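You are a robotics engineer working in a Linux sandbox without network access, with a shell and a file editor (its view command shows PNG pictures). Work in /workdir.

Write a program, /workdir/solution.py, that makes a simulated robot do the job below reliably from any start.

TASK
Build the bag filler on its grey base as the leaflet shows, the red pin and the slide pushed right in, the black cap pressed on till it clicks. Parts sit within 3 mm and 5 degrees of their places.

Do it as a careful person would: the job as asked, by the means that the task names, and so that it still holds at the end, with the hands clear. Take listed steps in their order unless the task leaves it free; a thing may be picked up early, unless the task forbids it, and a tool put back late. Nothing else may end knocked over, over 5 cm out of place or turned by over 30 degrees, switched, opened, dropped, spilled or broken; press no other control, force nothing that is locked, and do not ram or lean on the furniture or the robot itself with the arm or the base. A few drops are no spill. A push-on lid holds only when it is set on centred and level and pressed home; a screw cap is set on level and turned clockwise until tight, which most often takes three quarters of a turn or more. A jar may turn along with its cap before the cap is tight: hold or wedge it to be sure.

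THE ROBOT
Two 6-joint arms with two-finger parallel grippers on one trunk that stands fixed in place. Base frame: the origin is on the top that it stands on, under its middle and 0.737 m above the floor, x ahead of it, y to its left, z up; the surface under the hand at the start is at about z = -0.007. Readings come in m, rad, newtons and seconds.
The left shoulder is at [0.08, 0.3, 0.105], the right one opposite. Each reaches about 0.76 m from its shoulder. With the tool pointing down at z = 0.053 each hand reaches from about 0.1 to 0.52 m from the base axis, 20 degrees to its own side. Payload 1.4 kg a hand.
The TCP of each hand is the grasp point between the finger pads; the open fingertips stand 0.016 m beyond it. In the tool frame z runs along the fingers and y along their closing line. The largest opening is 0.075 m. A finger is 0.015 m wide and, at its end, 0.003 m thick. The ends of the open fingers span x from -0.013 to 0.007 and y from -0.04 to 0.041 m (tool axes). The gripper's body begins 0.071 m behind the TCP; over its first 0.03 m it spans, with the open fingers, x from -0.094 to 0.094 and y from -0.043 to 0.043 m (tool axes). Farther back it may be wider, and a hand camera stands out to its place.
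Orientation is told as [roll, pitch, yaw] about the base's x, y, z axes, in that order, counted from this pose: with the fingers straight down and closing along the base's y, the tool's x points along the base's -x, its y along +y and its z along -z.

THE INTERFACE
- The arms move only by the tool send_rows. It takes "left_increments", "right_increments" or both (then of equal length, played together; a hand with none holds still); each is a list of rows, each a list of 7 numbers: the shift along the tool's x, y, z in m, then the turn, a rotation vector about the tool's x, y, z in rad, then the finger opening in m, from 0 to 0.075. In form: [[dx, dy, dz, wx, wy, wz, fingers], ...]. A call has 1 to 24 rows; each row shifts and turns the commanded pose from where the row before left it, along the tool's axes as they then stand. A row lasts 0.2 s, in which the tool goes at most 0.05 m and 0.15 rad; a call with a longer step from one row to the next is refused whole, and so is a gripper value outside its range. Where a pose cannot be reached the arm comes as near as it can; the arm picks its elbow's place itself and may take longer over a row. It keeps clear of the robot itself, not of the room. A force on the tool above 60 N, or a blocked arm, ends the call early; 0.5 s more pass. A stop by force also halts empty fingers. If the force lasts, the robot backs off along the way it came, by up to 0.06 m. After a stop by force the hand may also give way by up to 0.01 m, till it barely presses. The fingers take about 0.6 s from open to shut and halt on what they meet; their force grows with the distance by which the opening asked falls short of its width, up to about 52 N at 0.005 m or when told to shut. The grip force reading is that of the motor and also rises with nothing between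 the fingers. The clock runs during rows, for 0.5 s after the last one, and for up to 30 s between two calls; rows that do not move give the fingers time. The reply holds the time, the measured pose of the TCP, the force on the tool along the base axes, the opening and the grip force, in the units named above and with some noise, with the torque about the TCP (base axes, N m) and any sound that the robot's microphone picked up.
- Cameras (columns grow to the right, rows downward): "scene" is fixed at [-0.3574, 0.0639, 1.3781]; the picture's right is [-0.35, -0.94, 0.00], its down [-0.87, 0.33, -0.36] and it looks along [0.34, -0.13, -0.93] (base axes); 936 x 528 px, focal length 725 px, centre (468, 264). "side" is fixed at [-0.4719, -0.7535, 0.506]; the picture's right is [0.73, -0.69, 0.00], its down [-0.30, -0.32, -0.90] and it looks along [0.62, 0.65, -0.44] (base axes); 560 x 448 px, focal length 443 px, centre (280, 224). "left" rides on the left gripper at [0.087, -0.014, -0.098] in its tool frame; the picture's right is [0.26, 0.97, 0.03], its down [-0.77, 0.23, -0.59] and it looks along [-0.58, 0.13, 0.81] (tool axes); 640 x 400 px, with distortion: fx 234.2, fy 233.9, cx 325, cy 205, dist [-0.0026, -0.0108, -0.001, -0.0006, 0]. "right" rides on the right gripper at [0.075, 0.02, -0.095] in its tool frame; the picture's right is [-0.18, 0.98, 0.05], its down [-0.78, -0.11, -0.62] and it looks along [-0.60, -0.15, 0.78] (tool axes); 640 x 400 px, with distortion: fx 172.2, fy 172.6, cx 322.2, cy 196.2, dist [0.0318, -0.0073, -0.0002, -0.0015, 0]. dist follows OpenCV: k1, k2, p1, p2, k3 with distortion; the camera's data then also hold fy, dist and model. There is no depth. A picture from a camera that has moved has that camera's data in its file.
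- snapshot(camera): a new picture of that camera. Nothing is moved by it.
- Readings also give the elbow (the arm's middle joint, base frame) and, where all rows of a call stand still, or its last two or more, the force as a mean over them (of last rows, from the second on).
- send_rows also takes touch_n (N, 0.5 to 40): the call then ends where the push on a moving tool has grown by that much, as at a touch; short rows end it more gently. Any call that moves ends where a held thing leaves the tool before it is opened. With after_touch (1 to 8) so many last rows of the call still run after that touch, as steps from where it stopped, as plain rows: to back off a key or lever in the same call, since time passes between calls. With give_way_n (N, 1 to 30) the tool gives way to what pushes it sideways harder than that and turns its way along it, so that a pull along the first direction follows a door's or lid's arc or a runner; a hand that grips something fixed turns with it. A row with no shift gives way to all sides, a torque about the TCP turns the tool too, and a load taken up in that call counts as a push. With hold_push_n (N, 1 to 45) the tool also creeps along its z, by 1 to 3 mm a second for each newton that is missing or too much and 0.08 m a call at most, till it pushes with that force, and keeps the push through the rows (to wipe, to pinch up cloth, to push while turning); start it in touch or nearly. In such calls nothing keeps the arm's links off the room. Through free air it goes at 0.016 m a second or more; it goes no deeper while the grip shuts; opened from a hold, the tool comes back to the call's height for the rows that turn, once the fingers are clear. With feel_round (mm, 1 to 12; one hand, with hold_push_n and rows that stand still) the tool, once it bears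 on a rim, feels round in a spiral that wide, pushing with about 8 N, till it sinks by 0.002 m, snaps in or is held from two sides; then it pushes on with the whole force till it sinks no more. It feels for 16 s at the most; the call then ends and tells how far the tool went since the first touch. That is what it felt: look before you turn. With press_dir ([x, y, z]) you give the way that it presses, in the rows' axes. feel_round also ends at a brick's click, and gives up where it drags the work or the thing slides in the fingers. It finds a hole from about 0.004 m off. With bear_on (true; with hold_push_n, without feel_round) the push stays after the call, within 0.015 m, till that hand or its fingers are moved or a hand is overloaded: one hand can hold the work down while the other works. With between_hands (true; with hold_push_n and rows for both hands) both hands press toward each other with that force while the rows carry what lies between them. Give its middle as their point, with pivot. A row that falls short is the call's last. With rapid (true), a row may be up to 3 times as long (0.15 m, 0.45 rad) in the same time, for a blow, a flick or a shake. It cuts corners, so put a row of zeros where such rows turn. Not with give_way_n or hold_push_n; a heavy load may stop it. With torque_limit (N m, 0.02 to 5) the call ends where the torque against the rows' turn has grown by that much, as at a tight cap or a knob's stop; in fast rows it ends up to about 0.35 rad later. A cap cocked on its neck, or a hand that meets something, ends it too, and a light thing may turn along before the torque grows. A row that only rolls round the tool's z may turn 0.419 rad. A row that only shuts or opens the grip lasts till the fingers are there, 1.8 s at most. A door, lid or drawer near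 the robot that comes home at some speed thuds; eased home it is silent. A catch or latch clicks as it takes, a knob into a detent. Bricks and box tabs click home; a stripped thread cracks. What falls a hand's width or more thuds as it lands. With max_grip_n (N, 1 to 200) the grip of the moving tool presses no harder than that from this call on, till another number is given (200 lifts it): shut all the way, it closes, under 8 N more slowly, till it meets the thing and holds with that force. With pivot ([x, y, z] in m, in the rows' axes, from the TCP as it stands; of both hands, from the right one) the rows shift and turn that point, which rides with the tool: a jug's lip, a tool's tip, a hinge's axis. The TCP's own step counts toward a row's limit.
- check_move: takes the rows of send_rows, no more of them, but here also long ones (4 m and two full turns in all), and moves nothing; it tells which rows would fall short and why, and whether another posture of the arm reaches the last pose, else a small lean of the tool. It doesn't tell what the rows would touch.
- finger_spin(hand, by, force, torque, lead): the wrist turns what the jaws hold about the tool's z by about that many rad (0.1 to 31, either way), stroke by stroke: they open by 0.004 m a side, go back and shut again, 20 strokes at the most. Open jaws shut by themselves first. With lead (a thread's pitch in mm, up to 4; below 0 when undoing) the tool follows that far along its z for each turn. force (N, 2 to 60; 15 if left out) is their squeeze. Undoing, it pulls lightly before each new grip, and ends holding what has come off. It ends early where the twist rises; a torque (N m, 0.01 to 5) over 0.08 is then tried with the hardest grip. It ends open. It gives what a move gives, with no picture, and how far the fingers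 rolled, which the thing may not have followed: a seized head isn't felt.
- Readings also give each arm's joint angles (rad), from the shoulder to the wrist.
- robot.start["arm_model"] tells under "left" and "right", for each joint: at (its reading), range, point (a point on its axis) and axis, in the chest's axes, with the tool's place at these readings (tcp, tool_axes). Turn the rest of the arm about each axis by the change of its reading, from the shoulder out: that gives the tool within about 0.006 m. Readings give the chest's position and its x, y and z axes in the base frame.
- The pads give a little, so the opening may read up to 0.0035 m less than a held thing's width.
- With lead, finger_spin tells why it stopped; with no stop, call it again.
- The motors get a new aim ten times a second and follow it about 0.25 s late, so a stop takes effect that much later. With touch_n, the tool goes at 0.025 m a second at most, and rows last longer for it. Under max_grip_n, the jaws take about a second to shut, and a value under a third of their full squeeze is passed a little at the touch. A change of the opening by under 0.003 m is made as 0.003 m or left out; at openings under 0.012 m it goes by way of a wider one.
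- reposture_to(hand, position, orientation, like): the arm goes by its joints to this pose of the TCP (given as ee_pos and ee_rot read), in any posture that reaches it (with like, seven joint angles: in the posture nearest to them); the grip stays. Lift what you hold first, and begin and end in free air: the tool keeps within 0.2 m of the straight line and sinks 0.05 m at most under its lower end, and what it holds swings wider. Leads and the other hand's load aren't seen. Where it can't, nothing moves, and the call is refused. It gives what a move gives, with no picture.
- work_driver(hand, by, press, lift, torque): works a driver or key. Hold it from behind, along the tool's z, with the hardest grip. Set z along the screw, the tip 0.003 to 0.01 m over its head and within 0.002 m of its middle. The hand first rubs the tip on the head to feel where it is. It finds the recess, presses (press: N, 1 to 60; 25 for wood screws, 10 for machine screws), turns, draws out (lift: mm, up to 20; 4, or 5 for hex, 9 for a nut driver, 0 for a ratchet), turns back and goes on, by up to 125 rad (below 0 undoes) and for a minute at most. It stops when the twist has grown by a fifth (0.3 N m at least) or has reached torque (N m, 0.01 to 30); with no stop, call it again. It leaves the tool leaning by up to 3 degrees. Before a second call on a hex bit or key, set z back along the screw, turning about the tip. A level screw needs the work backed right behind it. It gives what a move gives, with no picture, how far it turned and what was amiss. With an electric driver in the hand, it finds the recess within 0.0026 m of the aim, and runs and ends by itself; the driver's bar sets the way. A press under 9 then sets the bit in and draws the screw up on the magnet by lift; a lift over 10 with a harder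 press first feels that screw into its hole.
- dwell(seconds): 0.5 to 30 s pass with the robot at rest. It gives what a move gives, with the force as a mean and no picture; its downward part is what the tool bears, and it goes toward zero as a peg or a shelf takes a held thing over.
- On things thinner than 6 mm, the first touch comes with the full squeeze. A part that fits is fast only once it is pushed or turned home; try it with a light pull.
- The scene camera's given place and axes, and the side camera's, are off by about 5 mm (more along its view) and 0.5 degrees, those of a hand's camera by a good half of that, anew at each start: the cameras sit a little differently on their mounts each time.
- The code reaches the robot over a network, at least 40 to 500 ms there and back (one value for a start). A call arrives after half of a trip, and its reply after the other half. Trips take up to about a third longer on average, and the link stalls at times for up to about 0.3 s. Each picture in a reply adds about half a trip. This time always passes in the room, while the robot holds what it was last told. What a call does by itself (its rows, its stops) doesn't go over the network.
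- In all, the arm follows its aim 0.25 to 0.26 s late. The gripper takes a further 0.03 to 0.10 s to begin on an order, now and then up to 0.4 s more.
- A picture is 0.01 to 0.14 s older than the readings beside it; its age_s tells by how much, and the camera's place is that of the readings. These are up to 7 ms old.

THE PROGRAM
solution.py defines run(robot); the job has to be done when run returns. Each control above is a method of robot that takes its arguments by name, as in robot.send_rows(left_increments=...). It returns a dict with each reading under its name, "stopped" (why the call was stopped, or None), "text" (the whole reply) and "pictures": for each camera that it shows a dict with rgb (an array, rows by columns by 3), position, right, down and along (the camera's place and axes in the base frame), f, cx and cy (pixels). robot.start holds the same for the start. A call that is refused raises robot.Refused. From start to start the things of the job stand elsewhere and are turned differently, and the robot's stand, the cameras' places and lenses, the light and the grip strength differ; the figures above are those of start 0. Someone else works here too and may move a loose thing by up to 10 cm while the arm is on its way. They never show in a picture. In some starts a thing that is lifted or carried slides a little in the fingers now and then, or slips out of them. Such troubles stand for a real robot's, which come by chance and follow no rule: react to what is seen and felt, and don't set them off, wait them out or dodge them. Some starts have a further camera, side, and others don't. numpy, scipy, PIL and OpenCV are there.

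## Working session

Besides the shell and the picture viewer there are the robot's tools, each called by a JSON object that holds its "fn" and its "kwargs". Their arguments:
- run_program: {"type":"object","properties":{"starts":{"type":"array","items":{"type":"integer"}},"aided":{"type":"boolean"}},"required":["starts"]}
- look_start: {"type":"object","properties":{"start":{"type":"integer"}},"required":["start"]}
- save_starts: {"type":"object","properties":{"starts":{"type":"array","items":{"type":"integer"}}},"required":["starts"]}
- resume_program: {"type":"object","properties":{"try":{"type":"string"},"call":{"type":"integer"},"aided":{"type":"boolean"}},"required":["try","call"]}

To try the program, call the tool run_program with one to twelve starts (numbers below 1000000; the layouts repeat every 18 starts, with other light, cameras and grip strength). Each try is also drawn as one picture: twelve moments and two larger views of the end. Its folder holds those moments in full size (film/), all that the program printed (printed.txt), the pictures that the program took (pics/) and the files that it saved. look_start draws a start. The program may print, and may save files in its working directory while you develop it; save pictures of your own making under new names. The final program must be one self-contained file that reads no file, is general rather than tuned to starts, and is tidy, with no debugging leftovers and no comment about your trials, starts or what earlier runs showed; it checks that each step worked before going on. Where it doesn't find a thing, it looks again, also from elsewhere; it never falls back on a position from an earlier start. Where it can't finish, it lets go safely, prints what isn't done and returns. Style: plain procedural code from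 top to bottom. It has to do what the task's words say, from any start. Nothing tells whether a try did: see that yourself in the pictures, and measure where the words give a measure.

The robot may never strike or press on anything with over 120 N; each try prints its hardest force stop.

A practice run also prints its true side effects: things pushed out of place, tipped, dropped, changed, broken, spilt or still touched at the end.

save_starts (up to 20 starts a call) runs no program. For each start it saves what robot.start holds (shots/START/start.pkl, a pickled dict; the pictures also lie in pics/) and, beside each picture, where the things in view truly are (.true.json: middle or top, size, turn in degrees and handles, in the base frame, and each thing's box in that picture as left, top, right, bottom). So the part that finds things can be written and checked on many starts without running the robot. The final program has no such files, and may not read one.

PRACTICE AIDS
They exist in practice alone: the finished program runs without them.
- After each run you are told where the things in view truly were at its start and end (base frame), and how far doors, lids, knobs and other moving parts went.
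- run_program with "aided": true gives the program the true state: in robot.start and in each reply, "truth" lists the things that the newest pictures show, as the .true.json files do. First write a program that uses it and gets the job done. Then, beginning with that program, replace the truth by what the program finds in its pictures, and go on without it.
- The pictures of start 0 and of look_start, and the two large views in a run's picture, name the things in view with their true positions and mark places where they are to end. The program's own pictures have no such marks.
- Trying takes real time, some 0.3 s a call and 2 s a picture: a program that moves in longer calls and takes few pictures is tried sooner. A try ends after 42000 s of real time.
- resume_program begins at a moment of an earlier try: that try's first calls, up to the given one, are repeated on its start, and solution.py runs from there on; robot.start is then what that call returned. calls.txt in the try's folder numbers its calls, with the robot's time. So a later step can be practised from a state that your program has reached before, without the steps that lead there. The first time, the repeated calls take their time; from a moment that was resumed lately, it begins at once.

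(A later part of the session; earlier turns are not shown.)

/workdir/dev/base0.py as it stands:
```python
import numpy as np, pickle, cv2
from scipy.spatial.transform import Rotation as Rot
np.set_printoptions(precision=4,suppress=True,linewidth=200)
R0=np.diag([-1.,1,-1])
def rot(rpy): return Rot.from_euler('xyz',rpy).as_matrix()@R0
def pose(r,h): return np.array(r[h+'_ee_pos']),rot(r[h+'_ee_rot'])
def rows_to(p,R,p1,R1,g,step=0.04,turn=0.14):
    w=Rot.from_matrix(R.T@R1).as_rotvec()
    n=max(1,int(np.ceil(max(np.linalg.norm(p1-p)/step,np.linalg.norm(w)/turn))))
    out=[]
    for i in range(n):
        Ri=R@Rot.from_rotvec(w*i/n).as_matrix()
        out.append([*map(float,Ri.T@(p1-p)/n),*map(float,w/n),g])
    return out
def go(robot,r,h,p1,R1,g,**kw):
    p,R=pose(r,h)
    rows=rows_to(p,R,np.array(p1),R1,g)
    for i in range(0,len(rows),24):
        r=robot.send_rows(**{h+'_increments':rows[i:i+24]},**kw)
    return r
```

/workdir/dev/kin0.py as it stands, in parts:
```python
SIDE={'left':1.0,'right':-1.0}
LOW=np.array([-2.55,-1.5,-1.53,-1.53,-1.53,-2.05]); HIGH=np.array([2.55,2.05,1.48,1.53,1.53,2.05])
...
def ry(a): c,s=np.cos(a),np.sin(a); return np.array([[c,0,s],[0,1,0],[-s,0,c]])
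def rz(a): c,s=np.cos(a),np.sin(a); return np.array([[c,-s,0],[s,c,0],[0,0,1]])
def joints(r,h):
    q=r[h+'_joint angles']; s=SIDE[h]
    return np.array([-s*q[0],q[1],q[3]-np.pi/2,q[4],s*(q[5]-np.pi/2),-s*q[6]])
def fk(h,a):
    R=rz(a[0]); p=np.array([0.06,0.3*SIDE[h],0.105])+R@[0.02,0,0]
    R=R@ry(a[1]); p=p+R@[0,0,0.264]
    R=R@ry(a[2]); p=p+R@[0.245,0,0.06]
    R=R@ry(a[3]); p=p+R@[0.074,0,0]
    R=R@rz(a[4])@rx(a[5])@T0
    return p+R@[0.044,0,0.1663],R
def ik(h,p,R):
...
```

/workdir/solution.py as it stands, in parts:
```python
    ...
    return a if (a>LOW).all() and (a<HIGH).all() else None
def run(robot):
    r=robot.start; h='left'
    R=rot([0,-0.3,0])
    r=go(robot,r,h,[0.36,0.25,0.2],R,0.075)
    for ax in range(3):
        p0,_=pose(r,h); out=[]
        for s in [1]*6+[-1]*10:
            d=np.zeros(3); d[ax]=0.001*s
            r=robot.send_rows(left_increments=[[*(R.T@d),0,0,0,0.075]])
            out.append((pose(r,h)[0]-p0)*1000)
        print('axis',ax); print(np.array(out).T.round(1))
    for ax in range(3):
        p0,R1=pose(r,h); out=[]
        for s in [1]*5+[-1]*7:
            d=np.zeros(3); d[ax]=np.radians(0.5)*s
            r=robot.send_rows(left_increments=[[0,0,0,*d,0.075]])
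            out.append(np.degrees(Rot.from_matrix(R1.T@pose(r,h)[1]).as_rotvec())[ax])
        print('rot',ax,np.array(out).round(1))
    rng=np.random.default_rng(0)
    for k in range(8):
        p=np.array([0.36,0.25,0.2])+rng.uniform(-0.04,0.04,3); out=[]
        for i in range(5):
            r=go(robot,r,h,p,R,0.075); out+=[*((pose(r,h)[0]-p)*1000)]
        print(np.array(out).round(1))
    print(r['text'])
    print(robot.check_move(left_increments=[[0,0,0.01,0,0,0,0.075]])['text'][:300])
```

{"fn": "run_program", "kwargs": {"starts": [1]}}

```text
start 1: the program ran to its end; ended at 105 s after 126 calls; force stops 0; side effects: none; picture: runs/005_start1/film.png
truly, at the start (base frame, m): filler base middle [0.248, 0.185, 0.021], turned -81.0 degrees; spill dish middle [0.39, 0.224, 0.001], turned -98.0 degrees; filler column middle [0.325, 0.657, 0.075], turned -163.0 degrees; red locking pin middle [0.153, 0.521, 0.015], turned -85.0 degrees; filler head middle [0.255, 0.429, 0.031], turned -120.0 degrees; bag spout middle [0.041, 0.107, 0.018], turned 58.0 degrees; portion slide middle [0.275, -0.023, 0.012], turned 12.0 degrees; slide cover middle [0.381, -0.039, 0.002], turned 176.0 degrees; cracker hopper middle [0.531, -0.109, 0.033], turned 123.0 degrees; hopper lid middle [0.417, 0.073, 0.005], turned -93.0 degrees; column cap middle [0.137, 0.401, 0.006], turned 10.0 degrees; jaw cover middle [0.36, -0.311, -0.004], turned 10.0 degrees; brass terminal nut middle [0.371, -0.362, -0.002], turned -82.0 degrees; insulating bar middle [0.389, -0.219, -0.003], turned 11.0 degrees; filler leaflet middle [0.567, 0.268, 0.124], turned -80.0 degrees; black arm grip middle [0.561, -0.245, 0.0], turned -81.0 degrees
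truly, at the end (base frame, m): filler base middle [0.248, 0.185, 0.021], turned -81.0 degrees; spill dish middle [0.39, 0.224, 0.001], turned -98.0 degrees; filler column middle [0.325, 0.657, 0.075], turned -163.0 degrees; red locking pin middle [0.153, 0.521, 0.015], turned -85.0 degrees; filler head middle [0.255, 0.429, 0.031], turned -120.0 degrees; bag spout middle [0.041, 0.107, 0.018], turned 58.0 degrees; portion slide middle [0.275, -0.023, 0.012], turned 12.0 degrees; slide cover middle [0.381, -0.039, 0.002], turned 176.0 degrees; cracker hopper middle [0.531, -0.109, 0.033], turned 123.0 degrees; hopper lid middle [0.417, 0.073, 0.005], turned -93.0 degrees; column cap middle [0.137, 0.401, 0.006], turned 10.0 degrees; jaw cover middle [0.36, -0.311, -0.004], turned 10.0 degrees; brass terminal nut middle [0.371, -0.362, -0.002], turned -82.0 degrees; insulating bar middle [0.389, -0.219, -0.003], turned 11.0 degrees; black arm grip middle [0.561, -0.245, 0.0], turned -81.0 degrees; brass terminal nut middle [0.241, -0.388, -0.002], turned -134.0 degrees
axis 0
[[ 0.   0.2  0.9  1.7  2.8  4.6  4.5  4.5  4.2  3.4  2.1  0.8  0.1 -1.2 -1.1 -2.9]
 [-0.1  0.2  0.2 -0.1  0.  -0.4 -0.8 -0.8 -0.4 -0.5 -0.3 -0.4  0.1  0.   0.1  0.7]
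 [ 0.  -0.1  0.5  1.5  1.3  2.2  2.2  2.2  1.9  1.5  0.6  0.4  0.3 -0.3  0.6  0.3]]
axis 1
[[ 0.  -0.7 -0.4 -1.5 -1.1 -1.1 -1.1 -1.2 -1.2 -1.4 -1.5 -1.8 -1.8 -2.1 -1.8 -1.9]
 [ 0.   0.4  1.   1.6  2.8  4.1  3.7  3.   2.6  2.1  1.6 -0.1  0.  -1.7 -2.5 -3.1]
 [ 0.  -0.3 -0.2 -0.6 -0.7 -1.2 -1.3 -1.3 -1.3 -1.  -1.2 -1.2 -1.2 -1.  -1.  -0.9]]
axis 2
[[ 0.3  0.   0.2 -0.4  0.2  0.1  0.1  0.2  0.5  0.8  0.8  1.   0.9  0.2  1.   0.8]
 [-0.2 -0.5 -0.4 -0.5 -0.5 -0.4 -0.4 -0.4 -0.4 -0.6 -0.6 -0.5 -0.5 -0.4 -1.3 -1. ]
 [ 0.9  1.3  3.3  4.6  5.1  7.9  7.9  7.9  7.7  6.2  6.2  4.7  3.2  1.1 -0.3 -1.9]]
rot 0 [ 0.   0.4  0.6  1.1  1.6  1.6  1.3  0.9  0.6 -0.  -0.4 -1.2]
rot 1 [ 0.3  0.7  1.1  1.6  2.2  2.2  1.9  1.8  1.3  0.8  0.1 -0.4]
rot 2 [ 0.3  0.5  1.1  1.6  1.8  1.8  1.8  1.5  0.9  0.3 -0.1 -0.7]
[-0.8  3.3  6.3  0.5 -0.8 -1.5  0.3 -1.3 -1.4  0.3 -0.4 -1.4  0.4 -0.2 -1.6]
[-0.4  0.6 -2.4 -0.2  0.  -0.2 -0.6 -0.1  0.4 -0.6 -0.1  0.4 -0.4 -0.1  0.6]
[-2.7  0.4  2.5  0.3 -0.1 -0.7  0.3  0.1 -0.6  1.4  0.   1.4  1.5  0.3  0.6]
[-0.6 -2.6  3.6  0.2  1.3 -2.5 -0.5  0.6 -2.4  0.4  0.1 -1.7  1.2 -0.6 -1.3]
[-2.4  1.4  4.1 -0.1  0.5  0.2 -0.1  0.   0.1 -0.1  0.2 -0.3  0.9 -0.3 -0.8]
[ 2.  -2.  -2.1  0.  -0.4  0.6  0.  -0.5  0.6 -0.1 -0.3  0.5 -1.8  0.7  0.2]
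[-0.5  2.2  5.  -0.8  0.3 -0.3 -0.3  0.5 -1.5  0.  -0.  -2.   0.1 -0.4 -1.9]
[ 1.1 -2.4 -3.7  0.1  0.1  0.3  0.1  0.1  0.3 -0.4 -0.   3.2 -0.4  1.5  3. ]
clock: 105.1
left_ee_pos: [0.3295, 0.2651, 0.2148]
left_ee_rot: [0.002, -0.305, -0.007]
left_wrist_force: [0.5, -0.2, 1.6]
left_torque: [0.02, 0.01, 0.03]
left_opening: 0.075
left_gripper_force: 0.1
left_joint angles: [0.134, -0.054, 0.0, 1.506, 1.386, 1.611, 0.122]
left_elbow: [0.066, 0.299, 0.3691]
right_ee_pos: [0.3949, -0.2956, 0.1228]
right_ee_rot: [0.007, 0.036, 0.0]
right_wrist_force: [-0.8, -0.2, 0.5]
right_torque: [0.0, -0.01, -0.01]
right_opening: 0.075
right_gripper_force: 0.1
right_joint angles: [0.009, 0.456, 0.0, 1.278, 1.443, 1.564, 0.009]
right_elbow: [0.196, -0.2993, 0.342]
left joints allow a turn about the tool's z of: [2.269, -1.92]
chest position: [-0.0001, 0.0001, 0.1048]
chest axes: [[1.0, 0.0, 0.0], [0.0, 1.0, 0.0], [0.0, 0.0, 1.0]]
every row is in reach
```

```bash
cd /workdir; head -24 runs/004*/printed.txt; tail -3 runs/004*/printed.txt
```

```text
head: cannot open 'runs/004*/printed.txt' for reading: No such file or directory
tail: cannot open 'runs/004*/printed.txt' for reading: No such file or directory
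```

```bash
cd /workdir
cat > dev/views0.py <<'E'
def links(h,a):
    R=rz(a[0]); p=np.array([0.06,0.3*SIDE[h],0.105])+R@[0.02,0,0]; out=[p]
    R=R@ry(a[1]); p=p+R@[0,0,0.264]; out.append(p)
    R=R@ry(a[2]); p=p+R@[0.245,0,0.06]; out.append(p)
    R=R@ry(a[3]); p=p+R@[0.074,0,0]; out.append(p)
    return out
GR=np.array([[0,y,0.01,0.012] for y in(-.038,.038)]+[[-.01,y,-.03,0.02] for y in(-.04,.04)]+[[-.03,y,-.07,0.03] for y in(-.045,0,.045)]+[[-.044,0,-.11,.05],[.085,0,-.1,.03],[.04,0,-.11,.025],[-.08,0,-.09,.03]])
def spheres(h,a):
    L=links(h,a); p,R=fk(h,a)
    S=[np.c_[p+GR[:,:3]@R.T,GR[:,3]]]
    for i,rad in ((0,.05),(1,.05),(2,.05)):
        t=np.linspace(0.25 if i==0 else 0,1,5)[:,None]; S.append(np.c_[L[i]*(1-t)+L[i+1]*t,np.full(5,rad)])
    return np.vstack(S)
def clear(h,a,things,other):
    S=spheres(h,a); d=(S[:,2]-S[:,3]).min()-things[0]['foot_top_z'][0]
    for t in things:
        sz=np.array(t['size'])/2
        if t['tilt']>45: sz=np.array([sz[2],sz[2],0.02])
        if 'leaflet' in t['name']: sz=sz
        q=np.abs((S[:,:3]-t['centre'])@rz(np.radians(t['yaw'])))-sz
        d=min(d,(np.linalg.norm(np.maximum(q,0),axis=1)-S[:,3]).min())
    d=min(d,(np.hypot(S[:,0]+0.02,S[:,1])-0.06-S[:,3]).min(),(np.hypot(S[:11,0]-0.06,np.abs(S[:11,1])-.3)-0.07-S[:11,3]).min(),0.72-(S[:,0]+S[:,3]).max(),0.8-(S[:,1]+S[:,3]).max())
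    return min(d,(np.linalg.norm(S[:,None,:3]-other[:,:3],axis=2)-S[:,3:]-other[:,3]).min())
def mount(r,h):
    p,R=pose(r,h); c=r['pictures'][h]
    return R.T@(c['position']-p),R.T@np.array([c['right'],c['down'],c['along']]).T
def aim(h,mnt,target,u,d,ang,spin):
    v=mnt[1]@[0,-np.sin(ang),np.cos(ang)]
    R=(Rot.from_rotvec(-u*spin)*Rot.align_vectors([-u],[v])[0]).as_matrix()
    return ik(h,target+u*d-R@mnt[0],R)
def gojoint(robot,r,h,path,g=0.075):
    p,R=pose(r,h); a=joints(r,h); rows=[]
    for b in path:
        n=int(np.abs(b-a).max()/0.004)+2
        for i in range(1,n+1):
            p1,R1=fk(h,a+(b-a)*i/n)
            if i==n or np.linalg.norm(p1-p)>0.04 or Rot.from_matrix(R.T@R1).magnitude()>0.125:
                rows+=rows_to(p,R,p1,R1,g,0.049,0.148); p,R=p1,R1
        a=b
    for i in range(0,len(rows),24):
        r=robot.send_rows(**{h+'_increments':rows[i:i+24]})
        if r['stopped'] or 'out of reach' in r['text']: print('!!',r['stopped'],[l for l in r['text'].split('\n') if 'reach' in l])
    return r
def route(h,a,b,things,other,rng):
    def ok(a,b): return all(clear(h,a+(b-a)*t,things,other)>0.008 for t in np.linspace(0,1,int(np.abs(b-a).max()/0.05)+2)[1:])
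    if ok(a,b): return [b]
    for k in range(150):
        m=np.clip((a+b)/2+rng.normal(0,0.1+k*0.003,6)+[0,-.3,-.1,0,0,0],LOW,HIGH); m[1]=max(m[1],-0.6)
        if ok(a,m) and ok(m,b): return [m,b]
E
python3 - <<'E'
import json
t=json.load(open('/workdir/shots/1/pics/000_scene.true.json'))['things']
t.append(dict(name='board',centre=[0.26,0.43,-0.005],size=[0.22,0.28,0.03],yaw=-85,tilt=0))
src=open('/workdir/dev/base0.py').read()+open('/workdir/dev/kin0.py').read()+open('/workdir/dev/views0.py').read()+'THINGS='+repr(t)+'''
def run(robot):
    r=robot.start; rng=np.random.default_rng(0); out=[]
    M={h:mount(r,h) for h in SIDE}; T={t['name']:t for t in THINGS}
    park={h:np.array([0.5*SIDE[h],-0.4,0.2,1.0,0,0]) for h in SIDE}
    r=gojoint(robot,r,'right',[np.array([0.6,-0.1,0.0,0.3,0,0])])
    jobs=[('left','grip',fk('right',joints(r,'right'))[0]+fk('right',joints(r,'right'))[1]@[0,0,-0.05],8,0.22)]
    for n,k in (('filler base',12),('filler head',12),('red locking pin',6),('column cap',4),('filler column',8),('spill dish',6),('bag spout',5),('portion slide',9),('slide cover',7),('hopper lid',5),('cracker hopper',6)):
        jobs.append(('left' if T[n]['centre'][1]>-0.1 else 'right',n,np.array(T[n]['centre']),k,0.09 if max(T[n]['size'])<0.1 else 0.17))
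    last='left'
    for h,n,c,k,dmin in jobs:
        o='right' if h=='left' else 'left'
        if n=='filler base': r=gojoint(robot,r,'right',[park['right']])
        if h!=last: r=gojoint(robot,r,o,route(o,joints(r,o),park[o],THINGS,spheres(h,joints(r,h)),rng)); last=h
        other=spheres(o,joints(r,o)); cands=[]
        for i in range(2500):
            az=rng.uniform(-np.pi,np.pi); el=np.radians(rng.uniform(-50 if n=='grip' else 5,90)); u=np.array([np.cos(az)*np.cos(el),np.sin(az)*np.cos(el),np.sin(el)])
            d=dmin+rng.uniform(0,0.1); a=aim(h,M[h],c,u,d,rng.uniform(0.2,0.42),rng.uniform(-np.pi,np.pi))
            if a is not None and a[1]>-0.6 and clear(h,a,THINGS,other)>0.018: cands.append((u,d,a))
        pick=[]
        for i in range(k):
            if not cands: break
            j=max(range(len(cands)),key=lambda j:min([np.linalg.norm(cands[j][0]-p[0]) for p in pick]+[0.7])-4*cands[j][1])
            pick.append(cands.pop(j))
        while pick:
            a0=joints(r,h); u,d,a=pick.pop(min(range(len(pick)),key=lambda j:np.abs(pick[j][2]-a0).sum()))
            path=route(h,a0,a,THINGS,other,rng)
            if path is None: continue
            r=gojoint(robot,r,h,path)
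            s=robot.snapshot(camera=h)
            out.append(dict(name=n,hand=h,pic=s['pictures'][h],r={k:v for k,v in r.items() if k!='pictures'}))
    pickle.dump(out,open('views.pkl','wb'))
'''
open('/workdir/solution.py','w').write(src)
E
```

```text
(no output)
```

{"fn": "run_program", "kwargs": {"starts": [1]}}

```text
start 1: the program crashed; ended at 7 s after 2 calls; force stops 0; side effects: none; picture: runs/006_start1/film.png
truly, at the start (base frame, m): filler base middle [0.248, 0.185, 0.021], turned -81.0 degrees; spill dish middle [0.39, 0.224, 0.001], turned -98.0 degrees; filler column middle [0.325, 0.657, 0.075], turned -163.0 degrees; red locking pin middle [0.153, 0.521, 0.015], turned -85.0 degrees; filler head middle [0.255, 0.429, 0.031], turned -120.0 degrees; bag spout middle [0.041, 0.107, 0.018], turned 58.0 degrees; portion slide middle [0.275, -0.023, 0.012], turned 12.0 degrees; slide cover middle [0.381, -0.039, 0.002], turned 176.0 degrees; cracker hopper middle [0.531, -0.109, 0.033], turned 123.0 degrees; hopper lid middle [0.417, 0.073, 0.005], turned -93.0 degrees; column cap middle [0.137, 0.401, 0.006], turned 10.0 degrees; jaw cover middle [0.36, -0.311, -0.004], turned 10.0 degrees; brass terminal nut middle [0.371, -0.362, -0.002], turned -82.0 degrees; insulating bar middle [0.389, -0.219, -0.003], turned 11.0 degrees; filler leaflet middle [0.567, 0.268, 0.124], turned -80.0 degrees; black arm grip middle [0.561, -0.245, 0.0], turned -81.0 degrees
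truly, at the end (base frame, m): filler base middle [0.248, 0.185, 0.021], turned -81.0 degrees; spill dish middle [0.39, 0.224, 0.001], turned -98.0 degrees; filler column middle [0.325, 0.657, 0.075], turned -163.0 degrees; red locking pin middle [0.153, 0.521, 0.015], turned -85.0 degrees; filler head middle [0.255, 0.429, 0.031], turned -120.0 degrees; bag spout middle [0.041, 0.107, 0.018], turned 58.0 degrees; portion slide middle [0.275, -0.023, 0.012], turned 12.0 degrees; slide cover middle [0.381, -0.039, 0.002], turned 176.0 degrees; cracker hopper middle [0.531, -0.109, 0.033], turned 123.0 degrees; hopper lid middle [0.417, 0.073, 0.005], turned -93.0 degrees; column cap middle [0.137, 0.401, 0.006], turned 10.0 degrees; filler leaflet middle [0.567, 0.268, 0.124], turned -80.0 degrees; filler parts board middle [0.258, 0.461, 0.006], turned -85.0 degrees; brass terminal nut middle [0.241, -0.388, -0.002], turned -134.0 degrees; brass terminal nut middle [0.371, -0.362, -0.002], turned -82.0 degrees; jaw cover middle [0.36, -0.311, -0.004], turned 10.0 degrees
Traceback (most recent call last):
  File "solution.py", line 111, in run
    if h!=last: r=gojoint(robot,r,o,route(o,joints(r,o),park[o],THINGS,spheres(h,joints(r,h)),rng)); last=h
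                  ~~~~~~~^^^^^^^^^^^^^^^^^^^^^^^^^^^^^^^^^^^^^^^^^^^^^^^^^^^^^^^^^^^^^^^^^^^^^^^^^^
  File "solution.py", line 81, in gojoint
    for b in path:
             ^^^^
TypeError: 'NoneType' object is not iterable
```

```bash
cd /workdir; cat > dev/fake0.py <<'E'
import pickle,sys,numpy as np
from scipy.spatial.transform import Rotation as Rot
ns={}; exec(open('/workdir/solution.py').read(),ns)
class F:
    def __init__(s,n):
        s.start=pickle.load(open(f'/workdir/shots/{n}/start.pkl','rb')); s.r=dict(s.start); s.n=0
    def send_rows(s,**kw):
        s.r=dict(s.r)
        for h in ('left','right'):
            if h+'_increments' not in kw: continue
            p,R=ns['pose'](s.r,h)
            for row in kw[h+'_increments']:
                assert np.linalg.norm(row[:3])<=0.05 and np.linalg.norm(row[3:6])<=0.15
                p=p+R@row[:3]; R=R@Rot.from_rotvec(row[3:6]).as_matrix()
            a=ns['ik'](h,p,R); k=ns['SIDE'][h]
            s.r[h+'_ee_pos']=p; s.r[h+'_ee_rot']=Rot.from_matrix(R@ns['R0']).as_euler('xyz')
            s.r[h+'_joint angles']=[-k*a[0],a[1],0,a[2]+np.pi/2,a[3],k*a[4]+np.pi/2,-k*a[5]]
        return s.r
    def snapshot(s,camera): s.n+=1; return s.start
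f=F(int(sys.argv[1]))
import os; os.chdir('/tmp'); ns['run'](f); print('pics',f.n)
E
python3 - <<'E'
ns={}; exec(open('/workdir/solution.py').read(),ns); globals().update(ns)
d=pickle.load(open('/workdir/shots/1/start.pkl','rb'))
a=joints(d,'left'); o=spheres('right',joints(d,'right'))
for t in THINGS[1:]: print(t['name'],round(clear('left',a,[THINGS[0],t],o),3),end='; ')
E
```

```text
spill dish 0.08; filler column 0.08; red locking pin 0.08; filler head 0.08; bag spout 0.08; portion slide 0.08; slide cover 0.08; cracker hopper 0.08; hopper lid 0.08; column cap 0.08; jaw cover 0.08; brass terminal nut 0.08; insulating bar 0.08; filler leaflet -0.03; black arm grip 0.08; board 0.08; 
```

```bash
cd /workdir; python3 - <<'E'
for f in ('dev/views0.py','solution.py'):
    s=open(f).read()
    s=s.replace("        if 'leaflet' in t['name']: sz=sz\n","")
    s=s.replace("        d=min(d,(np.linalg.norm(np.maximum(q,0),axis=1)-S[:,3]).min())\n","""        e=np.linalg.norm(np.maximum(q,0),axis=1)
        if 'leaflet' in t['name']: e=np.maximum(e,((S[:,:3]-t['centre'])@rz(np.radians(t['yaw']))-[0,-0.0965,-0.1325])@[0,-0.906,0.423])
        d=min(d,(e-S[:,3]).min())
""")
    open(f,'w').write(s)
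E
time python3 dev/fake0.py 1
```

```text
pics 78
real	0m11.417s
user	0m11.567s
sys	0m0.012s
```

{"fn": "run_program", "kwargs": {"starts": [1]}}

```text
start 1: the program ran to its end; ended at 254 s after 161 calls; force stops 0; side effects: none; picture: runs/007_start1/film.png
truly, at the start (base frame, m): filler base middle [0.248, 0.185, 0.021], turned -81.0 degrees; spill dish middle [0.39, 0.224, 0.001], turned -98.0 degrees; filler column middle [0.325, 0.657, 0.075], turned -163.0 degrees; red locking pin middle [0.153, 0.521, 0.015], turned -85.0 degrees; filler head middle [0.255, 0.429, 0.031], turned -120.0 degrees; bag spout middle [0.041, 0.107, 0.018], turned 58.0 degrees; portion slide middle [0.275, -0.023, 0.012], turned 12.0 degrees; slide cover middle [0.381, -0.039, 0.002], turned 176.0 degrees; cracker hopper middle [0.531, -0.109, 0.033], turned 123.0 degrees; hopper lid middle [0.417, 0.073, 0.005], turned -93.0 degrees; column cap middle [0.137, 0.401, 0.006], turned 10.0 degrees; jaw cover middle [0.36, -0.311, -0.004], turned 10.0 degrees; brass terminal nut middle [0.371, -0.362, -0.002], turned -82.0 degrees; insulating bar middle [0.389, -0.219, -0.003], turned 11.0 degrees; filler leaflet middle [0.567, 0.268, 0.124], turned -80.0 degrees; black arm grip middle [0.561, -0.245, 0.0], turned -81.0 degrees
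truly, at the end (base frame, m): filler base middle [0.248, 0.185, 0.021], turned -81.0 degrees; spill dish middle [0.39, 0.224, 0.001], turned -98.0 degrees; filler column middle [0.325, 0.657, 0.075], turned -163.0 degrees; red locking pin middle [0.153, 0.521, 0.015], turned -85.0 degrees; filler head middle [0.255, 0.429, 0.031], turned -120.0 degrees; bag spout middle [0.041, 0.107, 0.018], turned 58.0 degrees; portion slide middle [0.275, -0.023, 0.012], turned 12.0 degrees; slide cover middle [0.381, -0.039, 0.002], turned 176.0 degrees; cracker hopper middle [0.531, -0.109, 0.033], turned 123.0 degrees; hopper lid middle [0.417, 0.073, 0.005], turned -93.0 degrees; column cap middle [0.137, 0.401, 0.006], turned 10.0 degrees; filler parts board middle [0.258, 0.461, 0.006], turned -85.0 degrees; brass terminal nut middle [0.241, -0.388, -0.002], turned -134.0 degrees; brass terminal nut middle [0.371, -0.362, -0.002], turned -82.0 degrees; jaw cover middle [0.36, -0.311, -0.004], turned 10.0 degrees; blue sealer body middle [0.396, -0.605, 0.043], turned -80.0 degrees
!! None ["left hand out of reach, approached as far as the arm can: row 15 (row 15: the arm would meet the robot's body; short by 0.007 m and 0.087 rad)"]
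!! None ["left hand out of reach, approached as far as the arm can: row 1 (row 1: the arm would meet the robot's body; short by 0.014 m and 0.122 rad)"]
!! stopped in row 12 (left hand): the arm was blocked; the commanded pose is now the measured one []
```

```bash
cd /workdir; python3 -c "
import pickle,glob,collections
f=sorted(glob.glob('runs/*/views.pkl'))[-1];print(f)
V=pickle.load(open(f,'rb'));print(collections.Counter(v['name'] for v in V))"
```

```text
runs/007_start1/views.pkl
Counter({'filler base': 12, 'filler head': 12, 'portion slide': 9, 'grip': 8, 'filler column': 8, 'slide cover': 7, 'red locking pin': 6, 'spill dish': 6, 'hopper lid': 5, 'bag spout': 3, 'column cap': 2})
```

```bash
cd /workdir
cat > dev/sheet.py <<'E'
import cv2,numpy as np,pickle,json,sys
def proj(p,X):
    X=(X-p['position'])@np.array([p['right'],p['down'],p['along']]).T
    K=np.array([[p['f'],0,p['cx']],[0,p.get('fy',p['f']),p['cy']],[0,0,1]])
    return cv2.projectPoints(X.reshape(-1,3),np.zeros(3),np.zeros(3),K,p.get('dist',np.zeros(5)))[0].reshape(*X.shape[:-1],2).astype('f4')
def virt(p,c,size,n,gamma=0.7,up=(0,0,1)):
    z=c-p['position']; z/=np.linalg.norm(z); x=np.cross(z,up); x/=np.linalg.norm(x); y=np.cross(z,x)
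    a,b=np.meshgrid(np.linspace(-size/2,size/2,n),np.linspace(-size/2,size/2,n))
    uv=proj(p,c+a[...,None]*x+b[...,None]*y)
    im=cv2.remap(p['rgb'][...,::-1].copy(),uv[...,0],uv[...,1],cv2.INTER_CUBIC)
    return np.clip((im/255.)**gamma*255,0,255).astype('u1')
def tile(ims,w):
    ims=list(ims)
    while len(ims)%w: ims.append(np.zeros_like(ims[0]))
    return np.vstack([np.hstack(ims[i:i+w]) for i in range(0,len(ims),w)])
if __name__=='__main__':
    V=pickle.load(open('/workdir/runs/007_start1/views.pkl','rb'))
    T={t['name']:t for t in json.load(open('/workdir/shots/1/pics/000_scene.true.json'))['things']}
    ims=[]
    for n in sys.argv[1].split(','):
      for i,v in enumerate(V):
        if n in v['name']:
            if n=='grip':
                from scipy.spatial.transform import Rotation as Rot
                R=Rot.from_euler('xyz',v['r']['right_ee_rot']).as_matrix()@np.diag([-1,1,-1]); c=np.array(v['r']['right_ee_pos'])+R@[0,0,-0.06]; s=0.27
            else: t=T[v['name']]; c=np.array(t['centre']); s=np.linalg.norm(t['size'])*1.0+0.02
            im=virt(v['pic'],c,s,int(sys.argv[2]),0.6); cv2.putText(im,str(i),(4,16),0,0.6,(0,255,255),2); ims.append(im)
    cv2.imwrite('/workdir/v/a.png',tile(ims,int(sys.argv[3])))
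E
python3 dev/sheet.py grip 400 4; cp v/a.png v/b.png; python3 dev/sheet.py head 420 4
```

```text
(no output)
```

View /workdir/v/b.png

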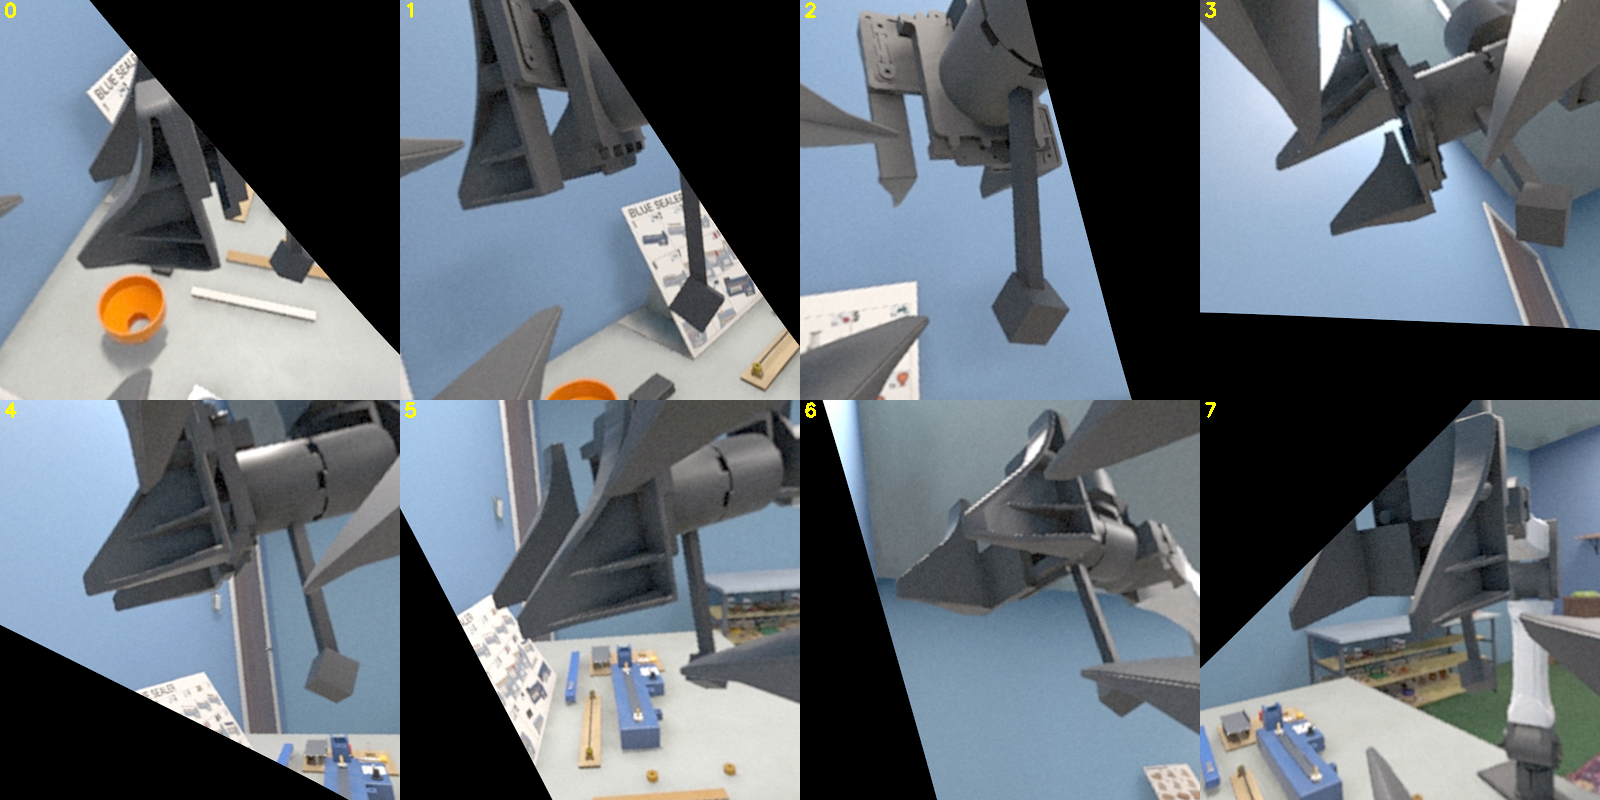

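View /workdir/v/a.png

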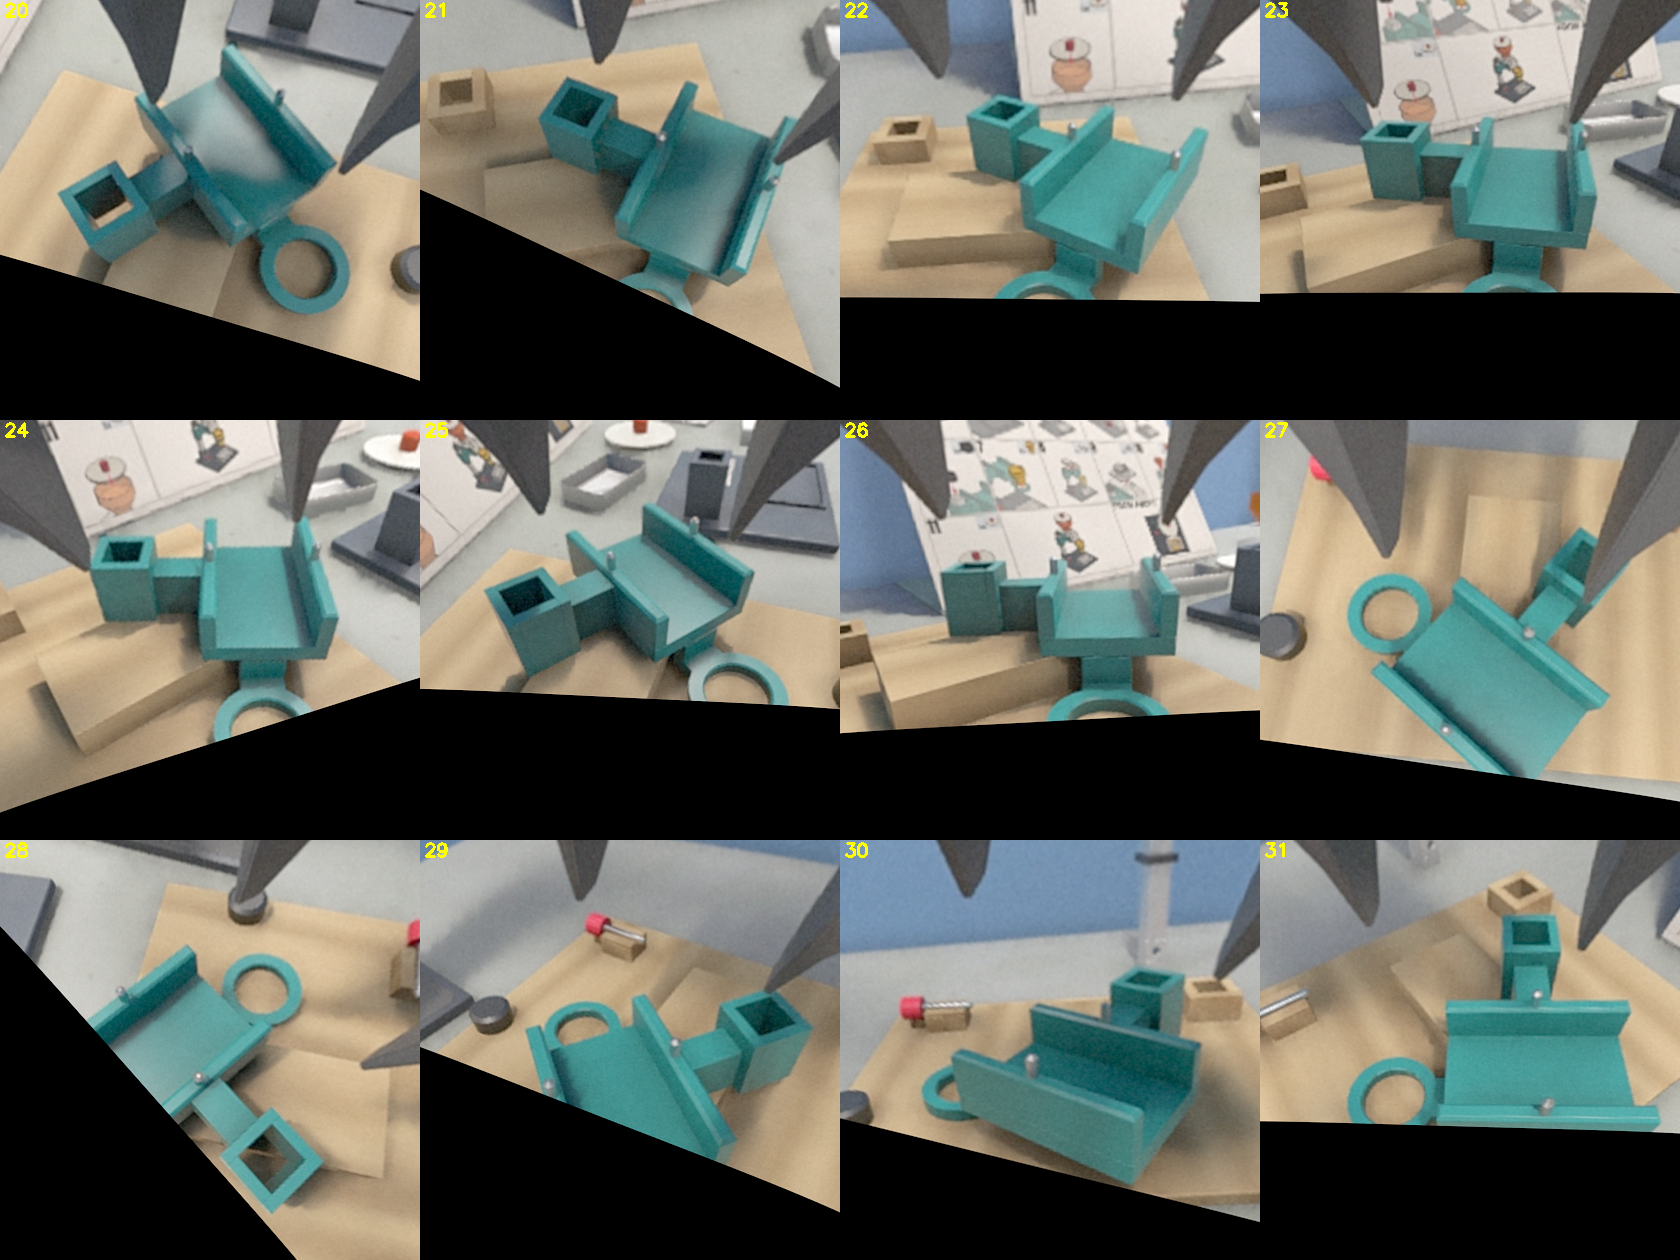

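```bash
cd /workdir; python3 dev/sheet.py base 400 4; cp v/a.png v/b.png; python3 dev/sheet.py pin,cap,dish,spout,lid 260 6; cp v/a.png v/c.png; python3 dev/sheet.py "filler column,portion,cover" 300 6
```

```text
(no output)
```

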